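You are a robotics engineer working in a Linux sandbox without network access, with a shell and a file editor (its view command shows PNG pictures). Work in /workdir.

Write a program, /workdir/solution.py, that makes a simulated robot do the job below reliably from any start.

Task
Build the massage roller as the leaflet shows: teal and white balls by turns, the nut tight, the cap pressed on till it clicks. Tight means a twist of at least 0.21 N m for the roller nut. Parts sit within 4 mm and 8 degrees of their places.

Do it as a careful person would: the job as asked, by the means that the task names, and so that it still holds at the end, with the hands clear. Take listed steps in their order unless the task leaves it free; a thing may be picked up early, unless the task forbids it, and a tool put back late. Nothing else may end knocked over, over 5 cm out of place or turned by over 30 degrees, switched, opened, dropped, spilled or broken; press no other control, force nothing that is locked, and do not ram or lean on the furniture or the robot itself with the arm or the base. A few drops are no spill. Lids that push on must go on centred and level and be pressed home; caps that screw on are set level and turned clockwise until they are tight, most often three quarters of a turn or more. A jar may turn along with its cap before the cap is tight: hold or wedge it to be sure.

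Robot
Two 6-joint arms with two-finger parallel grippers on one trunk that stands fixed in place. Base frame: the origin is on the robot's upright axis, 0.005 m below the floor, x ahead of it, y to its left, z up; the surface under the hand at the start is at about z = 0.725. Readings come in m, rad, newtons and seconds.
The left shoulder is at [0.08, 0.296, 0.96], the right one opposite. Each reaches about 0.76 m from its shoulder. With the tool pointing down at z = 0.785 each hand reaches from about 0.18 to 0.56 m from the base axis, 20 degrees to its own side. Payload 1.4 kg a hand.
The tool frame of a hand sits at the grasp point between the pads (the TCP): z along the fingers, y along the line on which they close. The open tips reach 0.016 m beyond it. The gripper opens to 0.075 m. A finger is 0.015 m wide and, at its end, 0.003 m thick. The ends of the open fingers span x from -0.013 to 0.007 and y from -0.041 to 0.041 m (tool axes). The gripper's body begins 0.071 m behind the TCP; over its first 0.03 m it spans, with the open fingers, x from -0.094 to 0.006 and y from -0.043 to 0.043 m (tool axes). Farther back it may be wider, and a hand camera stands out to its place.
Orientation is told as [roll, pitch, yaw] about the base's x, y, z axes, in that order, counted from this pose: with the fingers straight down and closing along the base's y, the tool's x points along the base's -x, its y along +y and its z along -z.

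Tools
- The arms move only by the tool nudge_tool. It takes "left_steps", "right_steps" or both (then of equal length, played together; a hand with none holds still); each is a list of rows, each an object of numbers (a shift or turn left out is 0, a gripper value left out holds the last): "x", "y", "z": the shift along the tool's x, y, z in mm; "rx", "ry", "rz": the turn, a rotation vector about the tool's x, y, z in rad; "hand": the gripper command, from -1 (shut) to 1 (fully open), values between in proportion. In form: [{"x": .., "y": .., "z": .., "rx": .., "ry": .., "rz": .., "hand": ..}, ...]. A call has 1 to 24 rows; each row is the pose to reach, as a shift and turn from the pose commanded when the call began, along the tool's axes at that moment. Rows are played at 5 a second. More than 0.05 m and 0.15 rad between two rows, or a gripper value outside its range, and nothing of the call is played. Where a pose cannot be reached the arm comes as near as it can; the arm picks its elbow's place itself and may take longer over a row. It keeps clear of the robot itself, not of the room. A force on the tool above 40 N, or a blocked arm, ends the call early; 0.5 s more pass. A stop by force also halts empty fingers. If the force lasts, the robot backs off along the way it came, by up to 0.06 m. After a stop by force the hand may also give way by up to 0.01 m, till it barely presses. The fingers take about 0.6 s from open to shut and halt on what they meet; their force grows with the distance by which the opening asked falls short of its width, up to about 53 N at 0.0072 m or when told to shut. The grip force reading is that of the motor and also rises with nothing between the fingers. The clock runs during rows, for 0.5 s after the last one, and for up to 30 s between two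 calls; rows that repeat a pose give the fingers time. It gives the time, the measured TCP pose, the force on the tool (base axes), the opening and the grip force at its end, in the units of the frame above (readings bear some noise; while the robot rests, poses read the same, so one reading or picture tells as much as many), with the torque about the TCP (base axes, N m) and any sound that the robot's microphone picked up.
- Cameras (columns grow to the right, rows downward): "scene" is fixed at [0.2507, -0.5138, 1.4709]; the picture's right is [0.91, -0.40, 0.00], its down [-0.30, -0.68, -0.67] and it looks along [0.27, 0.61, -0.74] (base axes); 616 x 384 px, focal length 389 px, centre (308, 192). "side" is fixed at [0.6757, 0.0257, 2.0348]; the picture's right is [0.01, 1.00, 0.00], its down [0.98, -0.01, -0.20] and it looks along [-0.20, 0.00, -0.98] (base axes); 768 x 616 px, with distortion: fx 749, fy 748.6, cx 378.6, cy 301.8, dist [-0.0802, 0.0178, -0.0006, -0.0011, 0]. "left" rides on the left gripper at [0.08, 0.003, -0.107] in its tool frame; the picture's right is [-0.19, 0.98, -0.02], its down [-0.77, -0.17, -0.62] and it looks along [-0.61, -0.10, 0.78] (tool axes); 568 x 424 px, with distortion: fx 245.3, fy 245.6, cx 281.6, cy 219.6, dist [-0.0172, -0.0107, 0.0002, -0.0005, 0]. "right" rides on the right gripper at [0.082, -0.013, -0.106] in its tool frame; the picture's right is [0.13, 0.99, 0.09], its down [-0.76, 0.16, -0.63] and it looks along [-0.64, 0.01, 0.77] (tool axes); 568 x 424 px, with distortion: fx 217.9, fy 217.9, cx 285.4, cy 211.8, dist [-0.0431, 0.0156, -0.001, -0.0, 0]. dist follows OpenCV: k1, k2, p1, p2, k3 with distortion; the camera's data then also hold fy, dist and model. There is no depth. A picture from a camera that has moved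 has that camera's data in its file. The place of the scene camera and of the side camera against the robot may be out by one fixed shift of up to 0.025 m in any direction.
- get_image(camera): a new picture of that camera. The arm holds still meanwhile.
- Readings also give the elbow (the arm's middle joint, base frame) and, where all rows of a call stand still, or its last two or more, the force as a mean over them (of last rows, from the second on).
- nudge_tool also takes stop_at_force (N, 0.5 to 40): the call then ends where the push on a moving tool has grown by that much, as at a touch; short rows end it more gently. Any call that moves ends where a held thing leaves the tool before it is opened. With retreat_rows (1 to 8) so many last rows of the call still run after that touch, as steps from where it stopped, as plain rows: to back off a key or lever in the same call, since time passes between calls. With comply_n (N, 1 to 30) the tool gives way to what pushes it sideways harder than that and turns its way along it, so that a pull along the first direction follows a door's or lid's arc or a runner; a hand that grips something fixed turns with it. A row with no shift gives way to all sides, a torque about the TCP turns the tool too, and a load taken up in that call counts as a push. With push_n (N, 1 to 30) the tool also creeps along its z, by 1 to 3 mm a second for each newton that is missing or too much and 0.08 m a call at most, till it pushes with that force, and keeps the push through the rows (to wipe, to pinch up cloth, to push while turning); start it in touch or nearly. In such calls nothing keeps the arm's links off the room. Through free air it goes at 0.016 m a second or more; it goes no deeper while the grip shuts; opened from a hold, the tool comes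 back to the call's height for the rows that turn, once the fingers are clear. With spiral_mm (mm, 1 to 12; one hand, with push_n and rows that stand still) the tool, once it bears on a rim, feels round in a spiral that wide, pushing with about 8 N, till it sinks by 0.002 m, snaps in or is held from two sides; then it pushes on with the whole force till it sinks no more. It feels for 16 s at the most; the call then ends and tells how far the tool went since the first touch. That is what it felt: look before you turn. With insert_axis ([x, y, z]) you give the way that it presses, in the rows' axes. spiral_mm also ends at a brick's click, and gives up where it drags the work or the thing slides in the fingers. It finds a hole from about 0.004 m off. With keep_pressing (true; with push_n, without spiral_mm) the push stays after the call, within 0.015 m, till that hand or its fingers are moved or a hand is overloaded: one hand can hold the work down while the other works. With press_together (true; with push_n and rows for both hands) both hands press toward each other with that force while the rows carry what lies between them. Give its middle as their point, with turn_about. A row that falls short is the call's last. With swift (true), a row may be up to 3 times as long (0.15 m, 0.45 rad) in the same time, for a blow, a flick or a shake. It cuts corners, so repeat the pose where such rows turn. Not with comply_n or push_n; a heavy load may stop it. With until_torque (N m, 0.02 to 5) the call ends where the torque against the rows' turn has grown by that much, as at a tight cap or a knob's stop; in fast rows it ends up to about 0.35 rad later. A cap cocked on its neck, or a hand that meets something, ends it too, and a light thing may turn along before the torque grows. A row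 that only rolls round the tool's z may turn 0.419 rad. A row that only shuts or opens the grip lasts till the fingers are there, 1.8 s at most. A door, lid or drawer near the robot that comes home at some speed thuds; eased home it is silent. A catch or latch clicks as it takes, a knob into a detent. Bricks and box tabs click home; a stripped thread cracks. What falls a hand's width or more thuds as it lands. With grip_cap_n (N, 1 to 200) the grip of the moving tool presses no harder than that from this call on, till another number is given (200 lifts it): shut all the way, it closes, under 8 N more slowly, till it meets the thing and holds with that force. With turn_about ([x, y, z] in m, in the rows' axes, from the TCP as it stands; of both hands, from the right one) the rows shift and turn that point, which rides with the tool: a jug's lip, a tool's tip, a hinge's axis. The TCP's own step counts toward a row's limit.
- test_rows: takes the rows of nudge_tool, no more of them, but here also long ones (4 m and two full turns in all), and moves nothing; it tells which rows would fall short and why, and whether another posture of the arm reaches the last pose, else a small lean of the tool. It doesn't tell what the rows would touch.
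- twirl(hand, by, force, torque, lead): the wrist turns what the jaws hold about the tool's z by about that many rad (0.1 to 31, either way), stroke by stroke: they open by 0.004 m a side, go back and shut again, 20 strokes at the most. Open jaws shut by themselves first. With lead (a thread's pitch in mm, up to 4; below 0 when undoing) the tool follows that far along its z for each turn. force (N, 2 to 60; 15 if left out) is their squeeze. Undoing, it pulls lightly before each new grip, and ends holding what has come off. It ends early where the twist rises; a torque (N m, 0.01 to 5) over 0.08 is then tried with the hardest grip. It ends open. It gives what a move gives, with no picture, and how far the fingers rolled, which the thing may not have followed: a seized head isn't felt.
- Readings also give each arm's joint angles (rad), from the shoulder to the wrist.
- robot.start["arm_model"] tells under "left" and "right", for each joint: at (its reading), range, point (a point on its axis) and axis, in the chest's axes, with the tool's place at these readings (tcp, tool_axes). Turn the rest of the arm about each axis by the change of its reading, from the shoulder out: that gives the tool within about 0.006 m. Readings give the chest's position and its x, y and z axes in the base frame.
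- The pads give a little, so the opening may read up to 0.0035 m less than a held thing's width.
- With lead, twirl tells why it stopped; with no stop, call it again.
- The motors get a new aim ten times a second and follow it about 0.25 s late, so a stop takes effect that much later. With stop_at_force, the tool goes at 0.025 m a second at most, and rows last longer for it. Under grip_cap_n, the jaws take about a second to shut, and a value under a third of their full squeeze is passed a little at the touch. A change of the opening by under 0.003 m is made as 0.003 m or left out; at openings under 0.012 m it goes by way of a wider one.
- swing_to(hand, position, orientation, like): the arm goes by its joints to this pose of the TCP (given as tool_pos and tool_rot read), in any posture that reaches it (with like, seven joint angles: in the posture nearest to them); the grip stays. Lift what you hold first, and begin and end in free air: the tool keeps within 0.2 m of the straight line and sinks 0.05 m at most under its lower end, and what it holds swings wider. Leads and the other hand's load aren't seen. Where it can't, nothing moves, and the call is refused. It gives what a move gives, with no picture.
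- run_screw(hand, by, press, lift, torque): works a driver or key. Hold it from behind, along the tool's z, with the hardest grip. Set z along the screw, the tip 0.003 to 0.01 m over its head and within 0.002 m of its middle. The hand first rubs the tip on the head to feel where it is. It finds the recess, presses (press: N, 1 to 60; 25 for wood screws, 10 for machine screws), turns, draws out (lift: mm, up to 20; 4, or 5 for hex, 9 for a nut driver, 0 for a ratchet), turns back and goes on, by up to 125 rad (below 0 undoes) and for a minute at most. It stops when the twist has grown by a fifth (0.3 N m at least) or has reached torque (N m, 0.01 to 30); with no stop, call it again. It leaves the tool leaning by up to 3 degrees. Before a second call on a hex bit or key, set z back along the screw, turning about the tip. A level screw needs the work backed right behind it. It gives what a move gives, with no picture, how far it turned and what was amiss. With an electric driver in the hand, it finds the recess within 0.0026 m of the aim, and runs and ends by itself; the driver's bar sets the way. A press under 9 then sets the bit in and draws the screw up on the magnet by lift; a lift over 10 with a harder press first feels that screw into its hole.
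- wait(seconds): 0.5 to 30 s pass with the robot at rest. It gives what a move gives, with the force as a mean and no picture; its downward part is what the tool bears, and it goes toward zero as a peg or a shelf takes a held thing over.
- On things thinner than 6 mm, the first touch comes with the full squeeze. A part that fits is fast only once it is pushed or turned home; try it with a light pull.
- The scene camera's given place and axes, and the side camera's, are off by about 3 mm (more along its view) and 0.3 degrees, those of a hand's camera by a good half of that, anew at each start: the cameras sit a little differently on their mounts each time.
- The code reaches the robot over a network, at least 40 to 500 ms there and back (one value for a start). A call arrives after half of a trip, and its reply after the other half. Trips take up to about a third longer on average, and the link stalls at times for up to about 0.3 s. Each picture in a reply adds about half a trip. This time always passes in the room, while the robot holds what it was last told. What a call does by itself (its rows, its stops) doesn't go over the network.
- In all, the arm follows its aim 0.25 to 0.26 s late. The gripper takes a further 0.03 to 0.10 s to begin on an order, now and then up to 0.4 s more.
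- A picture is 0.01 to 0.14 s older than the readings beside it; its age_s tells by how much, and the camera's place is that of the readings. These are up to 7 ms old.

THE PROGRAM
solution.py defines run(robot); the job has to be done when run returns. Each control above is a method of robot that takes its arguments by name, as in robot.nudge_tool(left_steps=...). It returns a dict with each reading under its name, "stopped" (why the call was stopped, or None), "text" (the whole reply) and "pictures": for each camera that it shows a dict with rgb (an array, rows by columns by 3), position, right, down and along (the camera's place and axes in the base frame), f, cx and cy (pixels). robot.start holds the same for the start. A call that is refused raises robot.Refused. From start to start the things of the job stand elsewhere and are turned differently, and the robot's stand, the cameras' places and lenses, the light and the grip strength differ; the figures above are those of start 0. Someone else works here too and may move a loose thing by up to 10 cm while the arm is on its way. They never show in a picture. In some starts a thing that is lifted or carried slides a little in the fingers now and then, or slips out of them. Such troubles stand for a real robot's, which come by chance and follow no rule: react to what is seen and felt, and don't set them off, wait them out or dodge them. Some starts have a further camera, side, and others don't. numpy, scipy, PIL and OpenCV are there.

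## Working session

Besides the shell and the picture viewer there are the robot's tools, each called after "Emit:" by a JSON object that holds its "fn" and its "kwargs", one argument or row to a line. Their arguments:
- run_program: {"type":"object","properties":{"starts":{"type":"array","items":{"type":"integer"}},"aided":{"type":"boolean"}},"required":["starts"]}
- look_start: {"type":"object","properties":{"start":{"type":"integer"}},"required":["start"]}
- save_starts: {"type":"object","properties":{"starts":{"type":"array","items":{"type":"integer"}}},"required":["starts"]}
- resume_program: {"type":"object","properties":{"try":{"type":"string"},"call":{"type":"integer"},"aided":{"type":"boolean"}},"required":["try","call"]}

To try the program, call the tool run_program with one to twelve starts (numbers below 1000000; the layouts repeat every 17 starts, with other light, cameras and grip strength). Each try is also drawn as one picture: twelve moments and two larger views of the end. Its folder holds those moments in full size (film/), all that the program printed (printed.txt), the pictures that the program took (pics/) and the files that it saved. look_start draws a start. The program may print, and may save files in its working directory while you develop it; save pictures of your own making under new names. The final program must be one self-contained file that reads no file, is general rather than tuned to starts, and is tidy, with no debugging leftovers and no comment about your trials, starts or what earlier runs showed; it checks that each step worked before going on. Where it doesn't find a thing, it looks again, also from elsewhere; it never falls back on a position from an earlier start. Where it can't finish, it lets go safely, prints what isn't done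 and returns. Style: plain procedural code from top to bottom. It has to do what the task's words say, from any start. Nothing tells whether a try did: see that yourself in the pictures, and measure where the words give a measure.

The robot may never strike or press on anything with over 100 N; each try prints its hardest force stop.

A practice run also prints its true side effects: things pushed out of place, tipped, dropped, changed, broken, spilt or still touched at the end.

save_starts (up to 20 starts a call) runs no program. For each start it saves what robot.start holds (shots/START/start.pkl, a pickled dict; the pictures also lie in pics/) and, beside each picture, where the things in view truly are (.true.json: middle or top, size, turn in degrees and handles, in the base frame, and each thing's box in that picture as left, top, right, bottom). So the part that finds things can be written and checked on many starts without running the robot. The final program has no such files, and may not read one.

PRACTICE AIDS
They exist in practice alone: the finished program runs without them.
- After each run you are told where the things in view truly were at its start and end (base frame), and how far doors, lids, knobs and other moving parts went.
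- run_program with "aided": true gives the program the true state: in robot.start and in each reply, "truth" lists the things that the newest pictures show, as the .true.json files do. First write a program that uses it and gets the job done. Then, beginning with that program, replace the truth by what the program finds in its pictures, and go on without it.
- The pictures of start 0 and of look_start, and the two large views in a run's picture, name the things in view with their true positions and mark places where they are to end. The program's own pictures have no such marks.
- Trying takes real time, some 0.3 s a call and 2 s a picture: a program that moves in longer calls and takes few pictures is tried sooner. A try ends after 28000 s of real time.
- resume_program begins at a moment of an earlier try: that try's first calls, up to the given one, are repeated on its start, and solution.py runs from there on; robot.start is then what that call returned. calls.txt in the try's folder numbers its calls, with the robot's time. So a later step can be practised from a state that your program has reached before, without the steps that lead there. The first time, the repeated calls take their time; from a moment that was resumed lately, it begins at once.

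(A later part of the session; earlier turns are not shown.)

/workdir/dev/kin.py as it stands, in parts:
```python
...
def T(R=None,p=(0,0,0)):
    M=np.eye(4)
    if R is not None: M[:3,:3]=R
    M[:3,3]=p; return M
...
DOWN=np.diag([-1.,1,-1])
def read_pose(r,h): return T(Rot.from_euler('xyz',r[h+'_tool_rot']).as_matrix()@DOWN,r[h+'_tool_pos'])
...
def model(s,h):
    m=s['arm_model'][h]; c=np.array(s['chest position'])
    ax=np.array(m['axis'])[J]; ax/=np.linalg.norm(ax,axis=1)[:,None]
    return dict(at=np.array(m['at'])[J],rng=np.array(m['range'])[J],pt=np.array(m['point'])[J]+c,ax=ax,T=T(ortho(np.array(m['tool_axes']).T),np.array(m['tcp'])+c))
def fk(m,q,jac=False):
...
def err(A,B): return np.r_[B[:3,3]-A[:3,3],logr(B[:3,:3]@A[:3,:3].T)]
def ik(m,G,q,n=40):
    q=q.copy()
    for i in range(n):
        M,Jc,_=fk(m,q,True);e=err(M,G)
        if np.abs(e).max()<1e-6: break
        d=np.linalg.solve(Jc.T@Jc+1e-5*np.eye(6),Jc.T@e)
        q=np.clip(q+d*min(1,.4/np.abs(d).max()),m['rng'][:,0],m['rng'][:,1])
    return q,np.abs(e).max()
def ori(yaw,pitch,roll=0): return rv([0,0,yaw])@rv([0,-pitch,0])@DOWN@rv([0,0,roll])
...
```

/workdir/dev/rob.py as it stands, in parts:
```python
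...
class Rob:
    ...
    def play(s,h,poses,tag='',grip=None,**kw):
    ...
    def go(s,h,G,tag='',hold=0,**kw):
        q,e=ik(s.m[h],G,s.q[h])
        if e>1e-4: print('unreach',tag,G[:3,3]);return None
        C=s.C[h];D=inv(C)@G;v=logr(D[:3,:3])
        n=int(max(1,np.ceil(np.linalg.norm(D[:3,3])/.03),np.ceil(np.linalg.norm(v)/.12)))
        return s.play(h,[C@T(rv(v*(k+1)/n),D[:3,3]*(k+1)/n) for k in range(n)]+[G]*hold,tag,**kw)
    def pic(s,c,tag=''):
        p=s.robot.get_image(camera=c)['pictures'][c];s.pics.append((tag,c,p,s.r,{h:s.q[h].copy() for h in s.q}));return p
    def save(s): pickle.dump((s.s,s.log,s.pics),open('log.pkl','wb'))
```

Emit:
{"fn": "run_program", "kwargs": {
  "starts": [0,1,2]
}}

```text
start 0: the program ran to its end; ended at 202 s after 93 calls; force stops 0; side effects: none; picture: runs/005_start0/film.png
truly, at the start (base frame, m): steel rod middle [0.627, 0.233, 0.786], turned -47.0 degrees; steel rod middle [0.616, 0.204, 0.786], turned 6.0 degrees; steel rod middle [0.618, 0.182, 0.786], turned -72.0 degrees; steel rod middle [0.625, 0.141, 0.786], turned 33.0 degrees; massage ball middle [0.53, 0.256, 0.746], turned -128.0 degrees; massage ball middle [0.395, -0.245, 0.738], turned -163.0 degrees; massage ball middle [0.465, 0.189, 0.746], turned 178.0 degrees; massage ball middle [0.466, 0.128, 0.746], turned 57.0 degrees; massage ball middle [0.439, -0.034, 0.746], turned -116.0 degrees; massage ball middle [0.427, -0.136, 0.746], turned -137.0 degrees; massage ball middle [0.317, -0.237, 0.738], turned -96.0 degrees; massage ball middle [0.346, -0.159, 0.746], turned 92.0 degrees; massage ball middle [0.413, 0.2, 0.746], turned 36.0 degrees; massage ball middle [0.42, 0.291, 0.746], turned -131.0 degrees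; massage ball middle [0.37, 0.175, 0.746], turned -58.0 degrees; massage ball middle [0.294, -0.071, 0.738], turned 49.0 degrees
truly, at the end (base frame, m): steel rod middle [0.627, 0.233, 0.786], turned -47.0 degrees; steel rod middle [0.616, 0.204, 0.786], turned 6.0 degrees; steel rod middle [0.618, 0.182, 0.786], turned -72.0 degrees; steel rod middle [0.625, 0.141, 0.786], turned 33.0 degrees; massage ball middle [0.53, 0.256, 0.746], turned -128.0 degrees; massage ball middle [0.395, -0.245, 0.738], turned -163.0 degrees; massage ball middle [0.465, 0.189, 0.746], turned 178.0 degrees; massage ball middle [0.466, 0.128, 0.746], turned 57.0 degrees; massage ball middle [0.439, -0.034, 0.746], turned -116.0 degrees; massage ball middle [0.427, -0.136, 0.746], turned -137.0 degrees; massage ball middle [0.317, -0.237, 0.738], turned -96.0 degrees; massage ball middle [0.346, -0.159, 0.746], turned 92.0 degrees; massage ball middle [0.413, 0.2, 0.746], turned 36.0 degrees; massage ball middle [0.42, 0.291, 0.746], turned -131.0 degrees; massage ball middle [0.37, 0.175, 0.746], turned -58.0 degrees; massage ball middle [0.294, -0.071, 0.738], turned 49.0 degrees
17.961426973342896 143.18873977661133

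start 1: the program ran to its end; ended at 187 s after 93 calls; force stops 0; side effects: none; picture: runs/005_start1/film.png
truly, at the start (base frame, m): steel rod middle [0.654, 0.15, 0.772], turned -66.0 degrees; steel rod middle [0.647, 0.129, 0.772], turned -80.0 degrees; steel rod middle [0.64, 0.074, 0.772], turned 142.0 degrees; steel rod middle [0.627, 0.031, 0.772], turned 78.0 degrees; massage ball middle [0.538, 0.16, 0.732], turned -144.0 degrees; massage ball middle [0.482, 0.061, 0.732], turned -163.0 degrees; massage ball middle [0.445, 0.114, 0.732], turned -29.0 degrees; massage ball middle [0.501, -0.235, 0.732], turned -28.0 degrees; massage ball middle [0.419, 0.182, 0.732], turned -46.0 degrees; massage ball middle [0.469, -0.266, 0.732], turned -153.0 degrees; massage ball middle [0.338, -0.309, 0.724], turned 124.0 degrees; massage ball middle [0.433, -0.155, 0.732], turned 150.0 degrees; massage ball middle [0.507, -0.141, 0.732], turned 36.0 degrees; massage ball middle [0.319, -0.2, 0.724], turned 14.0 degrees; massage ball middle [0.416, -0.043, 0.732], turned -64.0 degrees; massage ball middle [0.49, 0.113, 0.732], turned -45.0 degrees
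truly, at the end (base frame, m): steel rod middle [0.654, 0.15, 0.772], turned -66.0 degrees; steel rod middle [0.647, 0.129, 0.772], turned -80.0 degrees; steel rod middle [0.64, 0.074, 0.772], turned 142.0 degrees; steel rod middle [0.627, 0.031, 0.772], turned 78.0 degrees; massage ball middle [0.538, 0.16, 0.732], turned -144.0 degrees; massage ball middle [0.482, 0.061, 0.732], turned -163.0 degrees; massage ball middle [0.445, 0.114, 0.732], turned -29.0 degrees; massage ball middle [0.501, -0.235, 0.732], turned -28.0 degrees; massage ball middle [0.419, 0.182, 0.732], turned -46.0 degrees; massage ball middle [0.469, -0.266, 0.732], turned -153.0 degrees; massage ball middle [0.338, -0.309, 0.724], turned 124.0 degrees; massage ball middle [0.433, -0.155, 0.732], turned 150.0 degrees; massage ball middle [0.507, -0.141, 0.732], turned 36.0 degrees; massage ball middle [0.319, -0.2, 0.724], turned 14.0 degrees; massage ball middle [0.416, -0.043, 0.732], turned -64.0 degrees; massage ball middle [0.49, 0.113, 0.732], turned -45.0 degrees
19.237702131271362 128.3990786075592

start 2: the program ran to its end; ended at 207 s after 93 calls; force stops 0; side effects: none; picture: runs/005_start2/film.png
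truly, at the start (base frame, m): steel rod middle [0.648, 0.196, 0.781], turned -68.0 degrees; steel rod middle [0.656, 0.14, 0.781], turned 9.0 degrees; steel rod middle [0.634, 0.107, 0.781], turned 69.0 degrees; steel rod middle [0.632, 0.073, 0.781], turned -96.0 degrees; massage ball middle [0.371, -0.196, 0.741], turned 139.0 degrees; massage ball middle [0.456, -0.294, 0.733], turned 6.0 degrees; massage ball middle [0.519, 0.17, 0.741], turned -95.0 degrees; massage ball middle [0.478, -0.173, 0.741], turned -19.0 degrees; massage ball middle [0.414, 0.202, 0.741], turned -160.0 degrees; massage ball middle [0.489, -0.096, 0.741], turned 36.0 degrees; massage ball middle [0.35, -0.284, 0.733], turned -40.0 degrees; massage ball middle [0.446, 0.238, 0.741], turned 132.0 degrees; massage ball middle [0.421, -0.132, 0.741], turned -26.0 degrees; massage ball middle [0.499, 0.223, 0.741], turned -112.0 degrees; massage ball middle [0.395, 0.102, 0.741], turned -162.0 degrees; massage ball middle [0.554, 0.085, 0.741], turned 134.0 degrees
truly, at the end (base frame, m): steel rod middle [0.648, 0.196, 0.781], turned -68.0 degrees; steel rod middle [0.656, 0.14, 0.781], turned 9.0 degrees; steel rod middle [0.634, 0.107, 0.781], turned 69.0 degrees; steel rod middle [0.632, 0.073, 0.781], turned -96.0 degrees; massage ball middle [0.371, -0.196, 0.741], turned 139.0 degrees; massage ball middle [0.456, -0.294, 0.733], turned 6.0 degrees; massage ball middle [0.519, 0.17, 0.741], turned -95.0 degrees; massage ball middle [0.478, -0.173, 0.741], turned -19.0 degrees; massage ball middle [0.414, 0.202, 0.741], turned -160.0 degrees; massage ball middle [0.489, -0.096, 0.741], turned 36.0 degrees; massage ball middle [0.35, -0.284, 0.733], turned -40.0 degrees; massage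 ball middle [0.446, 0.238, 0.741], turned 132.0 degrees; massage ball middle [0.421, -0.132, 0.741], turned -26.0 degrees; massage ball middle [0.499, 0.223, 0.741], turned -112.0 degrees; massage ball middle [0.395, 0.102, 0.741], turned -162.0 degrees; massage ball middle [0.554, 0.085, 0.741], turned 134.0 degrees
19.48255467414856 146.28639245033264
```

```bash
cd /workdir; cat > dev/an2.py <<'E'
import sys,pickle
from kin import *
for st in(0,1,2):
    m,out=pickle.load(open(f'runs/005_start{st}/log.pkl','rb'))
    dq=np.array([o[2]-o[1] for o in out]);tau=np.array([fk(m,o[5],True)[1].T@np.r_[o[3],o[4]] for o in out])
    print('K',[np.polyfit(dq[:,j],tau[:,j],1).round(2).tolist() for j in range(6)])
    for j in range(5):
        a=sorted([(round(o[1][j]*1e3),round(o[2][j]*1e3)) for o in out if j in o[0]])
        print(st,j,' '.join('%d:%d'%x for x in a))
E
python3 dev/an2.py
```

```text
K [[46.18, -0.01], [13.78, 0.12], [98.95, 0.28], [26.12, 0.13], [3.01, 0.0], [7.79, 0.01]]
0 0 -16:-11 -16:-9 -15:-8 -15:-7 -14:-6 -13:-8 -13:-7 -13:-7 -12:-6 -12:-6 -11:-6 -10:-3 -10:-2 -8:-5 -8:-1 7:0 7:1 8:4 8:6 10:3 10:6 12:4 13:5 13:9 14:7 14:10 15:7 15:8 15:8 15:11
0 1 -39:-1 -38:-9 -38:-3 -37:-5 -36:-5 -35:-5 -35:-4 -30:-6 -30:-3 -30:1 -27:1 -26:0 -24:0 -22:1 -18:0 18:1 18:4 21:-1 24:-1 24:1 25:2 26:3 27:0 27:8 29:5 30:0 30:9 32:9 36:16 40:13
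0 2 -39:-17 -35:-7 -34:-11 -33:-28 -31:-36 -31:-27 -31:-20 -29:-25 -28:-21 -27:-24 -25:-5 -20:-10 -19:0 -18:-21 -17:-2 20:14 21:11 24:0 26:0 26:12 26:13 28:0 32:25 33:20 35:15 35:25 36:3 36:16 39:18 40:29
0 3 -28:-14 -27:-9 -27:-9 -25:-12 -21:-10 -21:-3 -21:1 -20:-2 -18:-6 -18:-4 -16:-7 -14:-8 -13:-7 -13:-1 -11:-1 12:-1 12:3 12:12 15:2 16:1 17:3 20:19 22:3 23:1 25:-1 25:-1 26:9 26:21 27:11 28:15
0 4 -15:-5 -15:-2 -14:-4 -14:-4 -14:-3 -13:-3 -13:-1 -12:-5 -12:-2 -12:-2 -11:-4 -10:1 -9:-3 -9:-2 -8:1 9:-1 9:-1 9:-1 9:0 9:5 10:0 11:-1 11:0 11:5 12:4 13:5 14:4 15:1 15:9 16:10
K [[60.57, -0.0], [13.08, -0.05], [98.0, -0.44], [13.07, -0.2], [2.94, 0.01], [6.51, -0.0]]
1 0 -16:-12 -16:-9 -15:-10 -15:-9 -14:-8 -13:-9 -13:-9 -13:-6 -12:-8 -12:-6 -11:-6 -10:-5 -10:-3 -8:-5 -8:-3 7:0 7:0 8:2 8:5 10:3 10:3 12:5 13:8 13:8 14:6 14:9 15:7 15:7 15:11 15:12
1 1 -39:-7 -38:-3 -38:-3 -37:-12 -36:-9 -35:-4 -35:-3 -30:-3 -30:0 -30:1 -27:0 -26:0 -24:0 -22:0 -18:-1 18:0 18:3 21:3 24:1 24:5 25:4 26:7 27:3 27:6 29:1 30:6 30:6 32:8 36:15 40:13
1 2 -39:-25 -35:1 -34:-12 -33:-13 -31:-18 -31:-17 -31:-15 -29:-6 -28:-8 -27:-8 -25:-1 -20:0 -19:-3 -18:-1 -17:-1 20:17 21:19 24:17 26:13 26:19 26:22 28:12 32:25 33:24 35:28 35:30 36:23 36:31 39:43 40:32
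1 3 -28:-9 -27:-14 -27:-11 -25:-14 -21:-16 -21:1 -21:3 -20:-6 -18:-4 -18:0 -16:-3 -14:-9 -13:-6 -13:0 -11:-1 12:-1 12:1 12:9 15:8 16:4 17:3 20:0 22:0 23:15 25:11 25:14 26:8 26:10 27:8 28:13
1 4 -15:-5 -15:-3 -14:-4 -14:-3 -14:0 -13:-1 -13:0 -12:-1 -12:-1 -12:0 -11:1 -10:1 -9:-3 -9:-2 -8:0 9:-1 9:-1 9:0 9:0 9:1 10:2 11:-1 11:1 11:4 12:7 13:2 14:0 15:2 15:4 16:4
K [[42.72, 0.03], [0.63, 0.02], [89.91, -0.1], [7.21, -0.01], [3.24, -0.01], [6.07, 0.01]]
2 0 -16:-10 -16:-10 -15:-10 -15:-10 -14:-10 -13:-11 -13:-9 -13:-9 -12:-6 -12:-6 -11:-7 -10:-7 -10:-4 -8:-6 -8:-1 7:2 7:4 8:3 8:6 10:5 10:8 12:7 13:7 13:9 14:6 14:11 15:8 15:10 15:12 15:13
2 1 -39:-10 -38:-11 -38:-6 -37:-2 -36:-9 -35:-13 -35:-12 -30:-3 -30:-1 -30:1 -27:2 -26:0 -24:0 -22:-2 -18:0 18:0 18:6 21:1 24:3 24:10 25:14 26:6 27:3 27:16 29:7 30:5 30:10 32:7 36:19 40:19
2 2 -39:-31 -35:-22 -34:-31 -33:-34 -31:-30 -31:-7 -31:-6 -29:1 -28:1 -27:-10 -25:-12 -20:0 -19:0 -18:0 -17:-1 20:26 21:10 24:11 26:6 26:14 26:15 28:7 32:36 33:33 35:24 35:35 36:10 36:27 39:29 40:26
2 3 -28:-15 -27:-21 -27:-15 -25:-16 -21:-4 -21:0 -21:0 -20:-11 -18:-11 -18:-3 -16:-2 -14:-11 -13:-8 -13:-4 -11:2 12:-2 12:1 12:8 15:2 16:8 17:3 20:3 22:10 23:8 25:10 25:18 26:8 26:16 27:15 28:19
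2 4 -15:-5 -15:0 -14:-6 -14:-5 -14:1 -13:-2 -13:0 -12:-3 -12:-3 -12:-2 -11:-1 -10:-1 -9:-3 -9:-3 -8:0 9:-2 9:-1 9:0 9:1 9:3 10:0 11:0 11:1 11:4 12:5 13:1 14:0 15:0 15:2 16:3
```

```bash
cd /workdir; cat > dev/an2.py <<'E'
import sys,pickle
from kin import *
f=lambda v:' '.join('%5.1f'%x for x in v)
m,out=pickle.load(open(f'runs/005_start0/log.pkl','rb'))
for i,o in enumerate(out):
    tau=fk(m,o[5],True)[1].T@np.r_[o[3],o[4]]
    if i%30<13:print(i,'u',f(o[1]*1e3),'| moved',f(o[2]*1e3),'| dq',f((o[2]-o[1])*1e3),'| tau/K',f(tau/[80,80,80,10,10,10]*1e3))
E
python3 dev/an2.py
```

```text
0 u   0.0   0.0   0.0 -11.5 -14.2 -15.2 | moved   1.9  -1.9   1.4  -1.4  -3.1  -5.3 | dq   1.9  -1.9   1.4  10.1  11.1   9.9 | tau/K   1.1   8.0  15.3 100.2  -4.5   9.8
1 u   0.0   0.0   0.0 -26.9 -14.2  -6.4 | moved  -0.3  -0.3   1.0  -9.4  -4.2  -0.9 | dq  -0.3  -0.3   1.0  17.5  10.1   5.6 | tau/K   0.7   3.2   7.6  52.2   4.4   4.0
2 u   0.0   0.0   0.0 -14.2 -14.7 -11.6 | moved   0.4   0.1  -0.9  -7.9  -4.9  -3.7 | dq   0.4   0.1  -0.9   6.2   9.8   7.9 | tau/K   1.3  -0.2   1.3  12.7  -0.8  10.2
3 u   0.0   0.0   0.0 -13.3 -12.8 -12.6 | moved  -0.1   0.7  -1.3  -7.2  -3.1  -4.1 | dq  -0.1   0.7  -1.3   6.1   9.7   8.5 | tau/K  -0.4  -6.1 -10.4 -56.9   5.9   8.0
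4 u   0.0   0.0   0.0 -27.7 -13.0 -12.6 | moved   0.9   0.2  -0.2 -13.9  -1.1  -3.0 | dq   0.9   0.2  -0.2  13.8  11.9   9.7 | tau/K   0.7   4.4   9.1  62.9   5.0   6.2
5 u   0.0   0.0   0.0  23.3  11.4   9.4 | moved   0.8  -0.5   0.5   0.6   4.5   2.4 | dq   0.8  -0.5   0.5 -22.7  -6.9  -7.0 | tau/K  -1.7  -9.0 -16.8 -106.6   0.9  -3.8
6 u   0.0   0.0   0.0  17.2  11.9   9.5 | moved   0.8  -0.2   1.4   2.5   4.3   3.1 | dq   0.8  -0.2   1.4 -14.7  -7.6  -6.4 | tau/K  -0.1   0.9   0.5  -4.8  -4.4  -5.0
7 u   0.0   0.0   0.0  26.2   8.6  12.4 | moved   0.4  -1.1   2.1   9.1  -0.6   6.0 | dq   0.4  -1.1   2.1 -17.1  -9.1  -6.4 | tau/K  -0.1  -4.7  -8.7 -57.8  -3.7  -5.0
8 u   0.0   0.0   0.0  15.2  14.8   7.0 | moved  -0.9   0.0  -0.4   2.3   0.7   0.8 | dq  -0.9   0.0  -0.4 -13.0 -14.2  -6.1 | tau/K  -0.8  -1.0  -1.0  -6.5  -2.4  -4.5
9 u   0.0   0.0   0.0  24.6   8.6   6.9 | moved   0.8  -0.7   1.6  -0.9  -0.6  -1.1 | dq   0.8  -0.7   1.6 -25.4  -9.2  -8.0 | tau/K  -3.0 -16.0 -28.7 -177.4   1.0  -6.7
10 u   0.0   0.0   0.0 -20.9  -9.3 -12.9 | moved  -0.3   2.1  -4.0 -10.0  -2.5  -4.1 | dq  -0.3   2.1  -4.0  10.9   6.8   8.7 | tau/K  -1.0 -11.4 -20.2 -115.6   1.8   5.0
11 u   0.0   0.0   0.0 -13.0 -12.4 -15.3 | moved  -0.3  -0.1   1.0  -0.7  -1.8  -6.2 | dq  -0.3  -0.1   1.0  12.3  10.7   9.1 | tau/K  -0.1  -2.1  -2.7 -10.2   0.6   9.4
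12 u   0.0   0.0   0.0 -18.3 -12.4 -16.0 | moved   0.3   0.8  -1.3  -6.3  -2.1  -7.1 | dq   0.3   0.8  -1.3  12.0  10.3   8.9 | tau/K  -0.9  -5.7  -9.3 -49.9   4.8   4.9
30 u -14.7 -21.9   0.0   0.0   0.0   0.0 | moved  -7.1   0.9  -4.2   5.5  -2.9  -2.0 | dq   7.5  22.8  -4.2   5.5  -2.9  -2.0 | tau/K   4.0  -9.4 -31.3 -220.1 -12.4  -1.2
31 u -10.2 -37.8   0.0   0.0   0.0   0.0 | moved  -2.1  -9.5   1.6  -1.2   0.2   2.1 | dq   8.1  28.4   1.6  -1.2   0.2   2.1 | tau/K   5.1   0.5 -18.4 -158.6 -12.0   3.7
32 u -11.4 -18.1   0.0   0.0   0.0   0.0 | moved  -6.2  -0.1   1.5   0.6  -0.4  -1.2 | dq   5.2  18.0   1.5   0.6  -0.4  -1.2 | tau/K   4.6  12.0   8.0  13.0 -13.8   3.4
33 u -15.8 -30.2   0.0   0.0   0.0   0.0 | moved -10.7   0.9  -3.1   2.2   0.1   0.3 | dq   5.1  31.1  -3.1   2.2   0.1   0.3 | tau/K   3.4  17.8  13.8  37.7  -8.0   1.4
34 u -11.9 -30.5   0.0   0.0   0.0   0.0 | moved  -5.9  -5.8   0.8   0.8   1.2  -0.6 | dq   6.0  24.7   0.8   0.8   1.2  -0.6 | tau/K   2.2   4.4 -11.4 -111.9  -8.8   0.9
35 u   8.1  25.3   0.0   0.0   0.0   0.0 | moved   5.9   2.3   1.5   0.1   0.7   0.6 | dq  -2.2 -23.0   1.5   0.1   0.7   0.6 | tau/K  -1.9   7.6  22.1 151.8   4.4   3.2
36 u  14.8  27.3   0.0   0.0   0.0   0.0 | moved   7.7  -0.1   1.6  -1.4  -2.6  -1.1 | dq  -7.1 -27.4   1.6  -1.4  -2.6  -1.1 | tau/K  -2.9  -4.0   8.0  84.8   6.5   2.9
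37 u   7.1  17.7   0.0   0.0   0.0   0.0 | moved   0.8   1.3  -1.2   2.8   1.6   2.3 | dq  -6.3 -16.4  -1.2   2.8   1.6   2.3 | tau/K  -4.3   1.9  13.0 102.1  11.1   3.8
38 u  12.9  23.6   0.0   0.0   0.0   0.0 | moved   5.4  -1.0   2.8  -1.9  -0.3  -0.5 | dq  -7.4 -24.6   2.8  -1.9  -0.3  -0.5 | tau/K  -4.0   3.9  17.9 133.0   9.6  -4.6
39 u   7.3  29.9   0.0   0.0   0.0   0.0 | moved  -0.1   0.1   0.3  -0.3  -0.5  -1.0 | dq  -7.4 -29.8   0.3  -0.3  -0.5  -1.0 | tau/K  -4.3  -6.7   2.9  54.2   9.2   2.0
40 u  -8.2 -39.1   0.0   0.0   0.0   0.0 | moved  -5.4  -1.5  -5.3   3.8  -0.4  -0.2 | dq   2.7  37.6  -5.3   3.8  -0.4  -0.2 | tau/K   1.8  17.2   9.5   4.3  -2.6   0.0
41 u -12.7 -37.9   0.0   0.0   0.0   0.0 | moved  -7.7  -3.3   1.9  -0.6   0.5   1.2 | dq   4.9  34.6   1.9  -0.6   0.5   1.2 | tau/K   3.0  18.7   9.0  -6.3  -3.8   1.8
42 u -15.9 -34.7   0.0   0.0   0.0   0.0 | moved  -8.7  -4.8  -2.2  -0.1   1.6   0.6 | dq   7.3  29.9  -2.2  -0.1   1.6   0.6 | tau/K   3.8   2.7 -14.5 -133.4  -7.2  -5.1
60 u   0.0   0.0 -27.4   0.0   0.0   0.0 | moved  -0.5   1.8 -24.3   5.5  -0.6   0.2 | dq  -0.5   1.8   3.2   5.5  -0.6   0.2 | tau/K  -1.2  22.8  36.2 208.6   8.5   1.5
61 u   0.0   0.0 -39.4   0.0   0.0   0.0 | moved  -0.1  -2.4 -17.0  -1.7   0.3   0.8 | dq  -0.1  -2.4  22.4  -1.7   0.3   0.8 | tau/K  -1.7  22.8  34.2 194.2   1.4   3.3
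62 u   0.0   0.0 -31.4   0.0   0.0   0.0 | moved  -0.4  -1.5 -20.0  -1.5  -1.5  -0.2 | dq  -0.4  -1.5  11.5  -1.5  -1.5  -0.2 | tau/K  -0.9  14.4  21.9 126.1   0.9   1.0
63 u   0.0   0.0 -17.0   0.0   0.0   0.0 | moved  -0.1   0.6  -1.9   1.3  -0.1  -0.1 | dq  -0.1   0.6  15.1   1.3  -0.1  -0.1 | tau/K  -0.2  24.6  36.4 208.4  -3.8   2.4
64 u   0.0   0.0 -25.4   0.0   0.0   0.0 | moved   0.2  -0.2  -4.8  -2.1   1.5   0.5 | dq   0.2  -0.2  20.6  -2.1   1.5   0.5 | tau/K  -0.1  23.3  34.5 199.5   0.3   4.0
65 u   0.0   0.0  32.6   0.0   0.0   0.0 | moved  -1.0   1.7  20.2   2.3  -1.1  -1.1 | dq  -1.0   1.7 -12.4   2.3  -1.1  -1.1 | tau/K  -0.6  -9.8 -13.4 -73.3  -0.2  -5.9
66 u   0.0   0.0  26.2   0.0   0.0   0.0 | moved  -0.6  -1.1  12.3  -2.3   1.9   1.7 | dq  -0.6  -1.1 -13.9  -2.3   1.9   1.7 | tau/K  -1.1 -19.1 -26.8 -144.9   2.8  -5.1
67 u   0.0   0.0  23.8   0.0   0.0   0.0 | moved  -1.0   1.4  -0.2   1.8  -0.7  -1.9 | dq  -1.0   1.4 -23.9   1.8  -0.7  -1.9 | tau/K   0.3 -12.1 -15.3 -79.5   2.1  -2.5
68 u   0.0   0.0  39.0   0.0   0.0   0.0 | moved  -1.0  -0.6  17.8  -1.1  -0.2   0.2 | dq  -1.0  -0.6 -21.2  -1.1  -0.2   0.2 | tau/K  -1.0 -17.6 -23.7 -122.8   3.2  -2.8
69 u   0.0   0.0  34.7   0.0   0.0   0.0 | moved  -0.1  -0.3  14.5  -0.2   1.0   1.1 | dq  -0.1  -0.3 -20.2  -0.2   1.0   1.1 | tau/K   0.5 -10.4 -10.7 -49.0   0.0   0.9
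70 u   0.0   0.0 -34.7   0.0   0.0   0.0 | moved  -0.3  -0.2  -6.9   0.3  -2.6  -1.8 | dq  -0.3  -0.2  27.8   0.3  -2.6  -1.8 | tau/K   0.4  20.9  30.5 173.0   1.4   1.7
71 u   0.0   0.0 -18.6   0.0   0.0   0.0 | moved   0.7  -0.4   0.1  -1.7   0.1   0.7 | dq   0.7  -0.4  18.7  -1.7   0.1   0.7 | tau/K   0.6   8.8  10.4  56.0  -3.5   2.6
72 u   0.0   0.0 -33.6   0.0   0.0   0.0 | moved   1.0   0.5 -11.1   0.4   2.7   1.3 | dq   1.0   0.5  22.5   0.4   2.7   1.3 | tau/K   0.5  13.9  17.4  92.1   0.1   1.2
```

```bash
cd /workdir; cat > solution.py <<'E'
import sys
sys.path.insert(0,'/workdir/dev')
from rob import *
def run(robot):
    R=Rob(robot);h='left';m=R.m[h];out=[];t0=time.time()
    R.go(h,T(ori(0,.5),[.45,.35,.97]));R.go(h,T(ori(.3,.5),[.56,.48,.9]),hold=8)
    qm=lambda:ik(m,read_pose(R.r,h),R.q[h])[0]
    q=qm()
    for k in range(5):R.play(h,[fk(m,q)]*5,'same')
    for j,a in((3,2),(4,1.5),(2,4),(1,4),(0,1),(5,1.5)):
        for k in (1,2,3,0,-3,0,3,-3,0):
            u=np.zeros(6);u[j]=a*k*1e-3;R.play(h,[fk(m,q+u)]*5,'j%d %.1f'%(j,a*k))
    for k in range(4):R.pic(h)
    R.save()
E
cat > dev/an2.py <<'E'
import sys,pickle
from kin import *
f=lambda v:' '.join('%5.1f'%x for x in v)
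s,log,pics=pickle.load(open(sys.argv[1]+'/log.pkl','rb'));h='left';m=model(s,h)
q0=log[2][3];G0=log[2][2]
for tag,_,G,q,r,dt in log[1:]:
    print('%8s'%tag,'pose',f(err(G0,read_pose(r,h))*1e3),'| q',' '.join('%2.0f'%x for x in(np.array(r[h+'_joint angles'])[J]-q0)*1e3),'| F',f(r[h+'_mean force']),r[h+'_moment'])
print(fk(m,q0,True)[1].round(3))
for p in pics:print(p[2]['position'],p[2]['along'])
E
```

```text
(no output)
```

Emit:
{"fn": "run_program", "kwargs": {
  "starts": [0]
}}

```text
start 0: the program ran to its end; ended at 110 s after 65 calls; force stops 0; side effects: none; picture: runs/006_start0/film.png
truly, at the start (base frame, m): steel rod middle [0.627, 0.233, 0.786], turned -47.0 degrees; steel rod middle [0.616, 0.204, 0.786], turned 6.0 degrees; steel rod middle [0.618, 0.182, 0.786], turned -72.0 degrees; steel rod middle [0.625, 0.141, 0.786], turned 33.0 degrees; massage ball middle [0.53, 0.256, 0.746], turned -128.0 degrees; massage ball middle [0.395, -0.245, 0.738], turned -163.0 degrees; massage ball middle [0.465, 0.189, 0.746], turned 178.0 degrees; massage ball middle [0.466, 0.128, 0.746], turned 57.0 degrees; massage ball middle [0.439, -0.034, 0.746], turned -116.0 degrees; massage ball middle [0.427, -0.136, 0.746], turned -137.0 degrees; massage ball middle [0.317, -0.237, 0.738], turned -96.0 degrees; massage ball middle [0.346, -0.159, 0.746], turned 92.0 degrees; massage ball middle [0.413, 0.2, 0.746], turned 36.0 degrees; massage ball middle [0.42, 0.291, 0.746], turned -131.0 degrees; massage ball middle [0.37, 0.175, 0.746], turned -58.0 degrees; massage ball middle [0.294, -0.071, 0.738], turned 49.0 degrees
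truly, at the end (base frame, m): steel rod middle [0.627, 0.233, 0.786], turned -47.0 degrees; steel rod middle [0.616, 0.204, 0.786], turned 6.0 degrees; steel rod middle [0.618, 0.182, 0.786], turned -72.0 degrees; steel rod middle [0.625, 0.141, 0.786], turned 33.0 degrees; massage ball middle [0.53, 0.256, 0.746], turned -128.0 degrees; massage ball middle [0.395, -0.245, 0.738], turned -163.0 degrees; massage ball middle [0.465, 0.189, 0.746], turned 178.0 degrees; massage ball middle [0.466, 0.128, 0.746], turned 57.0 degrees; massage ball middle [0.439, -0.034, 0.746], turned -116.0 degrees; massage ball middle [0.427, -0.136, 0.746], turned -137.0 degrees; massage ball middle [0.317, -0.237, 0.738], turned -96.0 degrees; massage ball middle [0.346, -0.159, 0.746], turned 92.0 degrees; massage ball middle [0.413, 0.2, 0.746], turned 36.0 degrees; massage ball middle [0.42, 0.291, 0.746], turned -131.0 degrees; massage ball middle [0.37, 0.175, 0.746], turned -58.0 degrees; massage ball middle [0.294, -0.071, 0.738], turned 49.0 degrees
```

```bash
cd /workdir; python3 dev/an2.py $(ls -d runs/* | tail -1)
```

```text
         pose   0.0   0.0   0.0  -0.0   0.0  -0.0 | q -1 -2  7 -6  1  0 | F -10.2  -3.9  -2.5 [0.01, -0.08, -0.05]
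    same pose   0.4  -1.0   0.3  -0.3  -2.2  -2.5 | q  1 -4  7 -4 -1  0 | F  -0.6  -0.4  -0.3 [0.04, 0.01, -0.02]
    same pose   0.4  -1.0   0.3  -0.3  -2.2  -2.5 | q  1 -4  7 -4 -1  0 | F   0.3  -0.0   0.4 [-0.01, 0.01, 0.01]
    same pose   0.4  -1.0   0.3  -0.3  -2.2  -2.5 | q  1 -4  7 -4 -1  0 | F   0.1   0.1  -0.0 [-0.02, -0.04, 0.0]
    same pose   0.4  -1.0   0.3  -0.3  -2.2  -2.5 | q  1 -4  7 -4 -1  0 | F   0.3   0.1   0.3 [-0.01, -0.02, 0.0]
    same pose   0.4  -1.0   0.3  -0.3  -2.2  -2.5 | q  1 -4  7 -4 -1  0 | F   0.4  -0.1  -0.1 [0.0, -0.02, -0.02]
  j3 2.0 pose   0.4  -1.0   0.3  -0.3  -2.2  -2.5 | q  1 -4  7 -4 -1  0 | F   0.4  -0.1   0.2 [0.02, 0.01, -0.01]
  j3 4.0 pose   0.5  -1.2   0.3  -0.3  -2.2  -2.5 | q  1 -4  7 -4 -1  0 | F   3.1   1.0   1.0 [-0.02, 0.01, -0.02]
  j3 6.0 pose  -0.4  -1.3   0.0  -1.1   0.7  -2.5 | q  1 -4  7 -1 -1  0 | F  -1.9  -0.8  -0.7 [0.05, -0.07, 0.0]
  j3 0.0 pose  -1.3  -1.5  -0.4  -2.2   4.6  -2.5 | q  1 -4  7  3 -1  0 | F  -2.6  -1.3  -0.9 [-0.01, 0.01, 0.01]
 j3 -6.0 pose  -1.3  -1.2  -0.3  -2.2   4.6  -2.5 | q  1 -4  7  3 -1  0 | F   1.4   0.4   0.9 [-0.02, 0.05, 0.05]
  j3 0.0 pose  -1.4  -1.4  -0.4  -2.2   4.6  -2.5 | q  1 -4  7  3 -1  0 | F  -1.6  -0.7  -0.4 [0.0, 0.0, 0.02]
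  j3 6.0 pose  -1.4  -1.1  -0.3  -2.2   4.6  -2.5 | q  1 -4  7  3 -1  0 | F   0.5  -0.3  -0.1 [0.01, 0.03, 0.01]
 j3 -6.0 pose  -1.2  -1.4  -0.4  -2.2   4.6  -2.5 | q  1 -4  7  3 -1  0 | F  -0.6  -0.4   0.1 [-0.04, 0.09, 0.04]
  j3 0.0 pose  -0.9  -1.0  -0.3  -1.7   2.6  -2.5 | q  1 -4  7 -1 -1  0 | F  -2.7  -1.1  -0.8 [0.05, -0.05, 0.01]
  j4 1.5 pose  -0.9  -1.0  -0.3  -1.7   2.6  -2.5 | q  1 -4  7 -1 -1  0 | F  -5.0  -2.1  -1.4 [0.03, -0.07, 0.03]
  j4 3.0 pose  -1.0  -1.0  -0.1  -1.7   2.6  -2.5 | q  1 -4  7 -1 -1  0 | F  -6.0  -2.4  -1.9 [0.02, -0.03, 0.03]
  j4 4.5 pose  -0.8  -1.2   0.1   0.6   1.2  -1.5 | q  1 -4  7 -1  1  0 | F   0.1  -0.1   0.5 [-0.07, 0.03, 0.02]
  j4 0.0 pose  -0.9  -1.0  -0.1  -1.7   2.6  -1.5 | q  1 -4  7 -1 -1  0 | F  -4.0  -1.7  -1.0 [0.01, -0.04, 0.03]
 j4 -4.5 pose  -0.9  -1.3  -0.1  -1.7   2.6  -1.5 | q  1 -4  7 -1 -1  0 | F  -6.9  -2.6  -2.2 [0.04, -0.05, 0.01]
  j4 0.0 pose  -0.9  -1.1  -0.1  -1.7   2.6  -1.5 | q  1 -4  7 -1 -1  0 | F  -4.9  -2.2  -1.3 [-0.04, -0.02, 0.0]
  j4 4.5 pose  -1.0  -0.8   0.0  -1.7   2.6  -1.5 | q -1 -4  7 -1 -1  0 | F  -2.1  -1.2  -0.6 [0.0, 0.0, 0.03]
 j4 -4.5 pose  -0.8  -1.3   0.0  -1.7   2.6  -1.5 | q  1 -4  7 -1 -1  0 | F  -1.9  -0.8  -0.4 [-0.01, 0.02, 0.01]
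  j4 0.0 pose  -0.8  -1.3   0.0  -1.7   2.6  -1.5 | q  1 -4  7 -1 -1  0 | F  -1.9  -1.2  -0.7 [0.0, 0.02, 0.02]
  j2 4.0 pose  -0.9  -1.1   0.0  -1.7   2.6  -1.5 | q  1 -4  7 -1 -1  0 | F   1.5   0.4   0.5 [0.01, 0.03, 0.01]
  j2 8.0 pose  -0.8  -1.3   0.1  -1.1   0.7  -2.5 | q  1 -4  7 -1 -1  0 | F   5.0   1.4   2.0 [-0.01, 0.06, 0.03]
 j2 12.0 pose  -1.1  -1.4  -0.4  -1.7   2.6  -2.5 | q  1 -2  7 -1 -1  0 | F   0.2  -0.1   0.7 [-0.01, -0.03, 0.01]
  j2 0.0 pose  -0.7  -1.6  -0.6  -1.7   2.6  -2.5 | q  1 -4  7 -1 -1  0 | F  -4.7  -1.7  -1.5 [0.0, -0.04, -0.01]
j2 -12.0 pose   0.4  -0.9   1.5  -0.3  -2.2  -2.5 | q  1 -4  1 -1 -1  0 | F  -7.7  -3.1  -2.7 [0.04, -0.04, 0.02]
  j2 0.0 pose   0.3  -0.6   1.5  -0.3  -2.2  -2.5 | q  1 -4  1 -1 -1  0 | F   1.9  -0.0   0.9 [0.02, 0.08, 0.0]
 j2 12.0 pose  -0.8  -1.3  -0.7  -1.7   2.6  -2.5 | q  1 -2  7 -1 -1  0 | F   3.7   1.2   1.6 [-0.02, 0.04, 0.04]
j2 -12.0 pose   0.3  -1.1   1.1  -0.3  -2.2  -1.5 | q  1 -4  3 -1 -1  0 | F  -7.2  -2.8  -2.2 [0.02, -0.01, 0.0]
  j2 0.0 pose   0.4  -1.4   1.2  -0.3  -2.2  -1.5 | q  3 -4  1 -1 -1  0 | F   1.2   0.0   0.3 [-0.04, 0.03, 0.01]
  j1 4.0 pose   0.3  -0.8   1.1  -0.3  -2.2  -1.5 | q  1 -4  1 -1 -1  0 | F   3.3   1.1   1.6 [-0.02, 0.06, 0.02]
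  j1 8.0 pose   0.2  -1.0   0.7  -0.6  -1.2  -2.5 | q  1 -2  3 -1 -1  0 | F  -8.1  -3.3  -1.7 [0.02, -0.06, -0.01]
 j1 12.0 pose   0.2  -0.9   0.7  -0.6  -1.2  -2.5 | q  1 -2  3 -1 -1  0 | F  -6.5  -2.5  -0.8 [0.0, -0.05, 0.01]
  j1 0.0 pose   0.3  -0.9   1.1  -0.3  -2.2  -2.5 | q  1 -4  1 -1 -1  0 | F  -2.6  -1.2  -0.7 [0.0, 0.02, 0.05]
j1 -12.0 pose   0.3  -0.9   1.6  -0.3  -2.2  -2.5 | q  1 -4  1 -1 -1  0 | F   3.0   0.7   0.0 [-0.02, 0.01, 0.04]
  j1 0.0 pose   0.2  -0.6   1.2  -0.3  -2.2  -2.5 | q  1 -4  1 -1 -1  0 | F   1.2   0.3   0.3 [-0.01, 0.04, 0.03]
 j1 12.0 pose   0.2  -0.8   0.8  -0.6  -1.2  -2.5 | q  1 -2  3 -1 -1  0 | F  -2.2  -0.8   0.6 [0.02, 0.0, 0.01]
j1 -12.0 pose   0.3  -0.4   1.7  -1.1  -2.4  -3.0 | q  1 -4  1  1 -1  0 | F   5.2   1.5   0.8 [0.01, 0.03, 0.01]
  j1 0.0 pose   0.3  -0.4   1.2  -1.1  -2.4  -3.0 | q  1 -4  1 -1 -1  0 | F   1.8   0.5   0.6 [-0.02, 0.01, 0.04]
  j0 1.0 pose   0.2  -1.2   1.2  -1.1  -2.4  -3.0 | q  1 -4  1 -1 -1  0 | F   2.2   0.7   0.7 [0.01, 0.03, -0.01]
  j0 2.0 pose   0.2  -1.2   1.2  -1.1  -2.4  -3.0 | q  1 -4  1 -1 -1  0 | F   2.1   0.7   1.0 [0.01, 0.0, 0.01]
  j0 3.0 pose   0.3  -1.7   1.2  -1.1  -2.4  -4.0 | q  3 -4  1 -1 -1  0 | F   1.7   0.4   0.8 [-0.01, 0.02, -0.02]
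  j0 0.0 pose   0.0  -0.7   1.1  -1.1  -2.4  -3.0 | q  1 -4  1 -1 -1  0 | F   1.0   0.1   0.7 [-0.05, 0.05, 0.01]
 j0 -3.0 pose   0.0  -0.4   1.0  -1.1  -2.4  -3.0 | q -1 -4  1 -1 -1  0 | F  -0.3  -0.4   0.0 [0.01, 0.01, 0.0]
  j0 0.0 pose   0.1  -0.7   1.0  -1.1  -2.4  -3.0 | q  1 -4  1 -1 -1  0 | F  -0.7  -0.4   0.0 [0.05, 0.02, -0.01]
  j0 3.0 pose   0.3  -1.6   1.1  -1.1  -2.4  -4.0 | q  3 -4  3 -1 -1  0 | F   0.6   0.2   0.5 [0.0, 0.02, -0.02]
 j0 -3.0 pose   0.2  -0.4   1.3  -0.0  -3.1  -0.5 | q -1 -2  1 -1 -1 -2 | F  -1.4  -1.0  -0.1 [0.0, 0.0, 0.01]
  j0 0.0 pose   0.3  -0.8   1.3  -0.3  -2.2  -2.5 | q  1 -4  1 -1 -1  0 | F   0.4  -0.6   0.6 [0.01, 0.07, 0.05]
  j5 1.5 pose   0.3  -0.8   1.3  -0.3  -2.2  -2.5 | q  1 -4  1 -1 -1  0 | F   0.8   0.1   0.9 [0.0, 0.04, 0.0]
  j5 3.0 pose   0.1  -0.8   1.2  -0.3  -2.2  -2.5 | q  1 -4  1 -1 -1  0 | F   0.7   0.3   0.6 [-0.01, 0.02, 0.02]
  j5 4.5 pose   0.1  -1.0   1.2  -0.3  -2.2  -2.5 | q  1 -4  3 -1  1  0 | F  -0.2  -0.2   0.2 [-0.02, 0.04, -0.06]
  j5 0.0 pose   0.1  -1.0   1.2  -0.3  -2.2  -2.5 | q  1 -4  1 -1 -1  0 | F  -1.5  -0.4  -0.1 [0.0, 0.01, 0.01]
 j5 -4.5 pose   0.1  -1.0   1.2  -0.3  -2.2  -2.5 | q  1 -4  1 -1 -1  0 | F  -1.3  -0.5  -0.1 [-0.02, 0.01, -0.03]
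  j5 0.0 pose   0.1  -1.0   1.2  -0.3  -2.2  -2.5 | q  1 -4  1 -1 -1  0 | F  -1.4  -0.6  -0.3 [-0.01, 0.0, 0.02]
  j5 4.5 pose   0.1  -1.1   1.2  -0.3  -2.2  -2.5 | q  1 -4  3 -1  1  0 | F  -1.2  -0.6  -0.1 [-0.04, -0.01, -0.04]
 j5 -4.5 pose   0.1  -1.1   1.2  -0.3  -2.2  -2.5 | q  1 -4  1 -1 -1  0 | F  -1.3  -0.6  -0.2 [0.01, -0.01, 0.04]
  j5 0.0 pose   0.1  -1.0   1.2  -0.3  -2.2  -2.5 | q  1 -4  1 -1 -1  0 | F  -0.2  -0.0   0.2 [0.03, 0.02, 0.01]
[[ 0.176 -0.051 -0.233 -0.218 -0.055  0.012]
 [-0.5   -0.018 -0.084 -0.078  0.157 -0.042]
 [ 0.    -0.51  -0.33  -0.078 -0.003  0.   ]
 [ 0.    -0.339 -0.339 -0.339  0.822 -0.469]
 [ 0.     0.941  0.941  0.941  0.296 -0.131]
 [-1.     0.     0.     0.     0.486  0.873]]
[0.4419 0.4449 0.9594] [ 0.9107  0.1512 -0.3844]
[0.4419 0.4449 0.9594] [ 0.9107  0.1512 -0.3844]
[0.4419 0.4449 0.9594] [ 0.9107  0.1512 -0.3844]
[0.4419 0.4449 0.9594] [ 0.9107  0.1512 -0.3844]
```

```bash
cd /workdir; cat >> dev/rob.py <<'E'
    def swing(s,h,q,tag=''):
        G=fk(s.m[h],q);t=time.time()
        s.r=s.robot.swing_to(hand=h,position=G[:3,3].tolist(),orientation=Rot.from_matrix(G[:3,:3]@DOWN).as_euler('xyz').tolist(),like=np.insert(q,2,0).tolist())
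        s.C[h]=G;s.q[h]=q.copy()
        if tag:s.log.append((tag,h,G.copy(),q.copy(),s.r,time.time()-t))
    def wait(s,h,x,tag=''):
        s.r=s.robot.wait(seconds=x);s.log.append((tag,h,s.C[h].copy(),s.q[h].copy(),s.r,0))
E
cat > solution.py <<'E'
import sys
sys.path.insert(0,'/workdir/dev')
from rob import *
def run(robot):
    R=Rob(robot);h='left';m=R.m[h];out=[];t0=time.time()
    R.go(h,T(ori(0,.5),[.45,.35,.97]));R.go(h,T(ori(.3,.5),[.56,.48,.9]),hold=8)
    qm=lambda:ik(m,read_pose(R.r,h),R.q[h])[0]
    q=qm()
    for mode in 'sn1f':
      for j,a in((3,2),(4,1.5),(1,4))[:3 if mode=='s' else 1]:
        for k in (0,1,2,3,0,-3,0):
            u=np.zeros(6);u[j]=a*k*1e-3;tag=mode+'j%d %.1f'%(j,a*k)
            if mode=='s':R.swing(h,q+u)
            if mode=='n':R.play(h,[fk(m,q+u)]*5);R.log.pop()
            if mode=='1':R.play(h,[fk(m,q+u)]);R.log.pop()
            if mode=='f':R.play(h,[fk(m,q+u)],stop_at_force=30);R.log.pop()
            R.wait(h,1,tag)
    R.save()
E
```

```text
(no output)
```

Emit:
{"fn": "run_program", "kwargs": {
  "starts": [0]
}}

```text
start 0: the program ran to its end; ended at 124 s after 86 calls; force stops 0; side effects: none; picture: runs/007_start0/film.png
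truly, at the start (base frame, m): steel rod middle [0.627, 0.233, 0.786], turned -47.0 degrees; steel rod middle [0.616, 0.204, 0.786], turned 6.0 degrees; steel rod middle [0.618, 0.182, 0.786], turned -72.0 degrees; steel rod middle [0.625, 0.141, 0.786], turned 33.0 degrees; massage ball middle [0.53, 0.256, 0.746], turned -128.0 degrees; massage ball middle [0.395, -0.245, 0.738], turned -163.0 degrees; massage ball middle [0.465, 0.189, 0.746], turned 178.0 degrees; massage ball middle [0.466, 0.128, 0.746], turned 57.0 degrees; massage ball middle [0.439, -0.034, 0.746], turned -116.0 degrees; massage ball middle [0.427, -0.136, 0.746], turned -137.0 degrees; massage ball middle [0.317, -0.237, 0.738], turned -96.0 degrees; massage ball middle [0.346, -0.159, 0.746], turned 92.0 degrees; massage ball middle [0.413, 0.2, 0.746], turned 36.0 degrees; massage ball middle [0.42, 0.291, 0.746], turned -131.0 degrees; massage ball middle [0.37, 0.175, 0.746], turned -58.0 degrees; massage ball middle [0.294, -0.071, 0.738], turned 49.0 degrees
truly, at the end (base frame, m): steel rod middle [0.627, 0.233, 0.786], turned -47.0 degrees; steel rod middle [0.616, 0.204, 0.786], turned 6.0 degrees; steel rod middle [0.618, 0.182, 0.786], turned -72.0 degrees; steel rod middle [0.625, 0.141, 0.786], turned 33.0 degrees; massage ball middle [0.53, 0.256, 0.746], turned -128.0 degrees; massage ball middle [0.395, -0.245, 0.738], turned -163.0 degrees; massage ball middle [0.465, 0.189, 0.746], turned 178.0 degrees; massage ball middle [0.466, 0.128, 0.746], turned 57.0 degrees; massage ball middle [0.439, -0.034, 0.746], turned -116.0 degrees; massage ball middle [0.427, -0.136, 0.746], turned -137.0 degrees; massage ball middle [0.317, -0.237, 0.738], turned -96.0 degrees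; massage ball middle [0.346, -0.159, 0.746], turned 92.0 degrees; massage ball middle [0.413, 0.2, 0.746], turned 36.0 degrees; massage ball middle [0.42, 0.291, 0.746], turned -131.0 degrees; massage ball middle [0.37, 0.175, 0.746], turned -58.0 degrees; massage ball middle [0.294, -0.071, 0.738], turned 49.0 degrees
```

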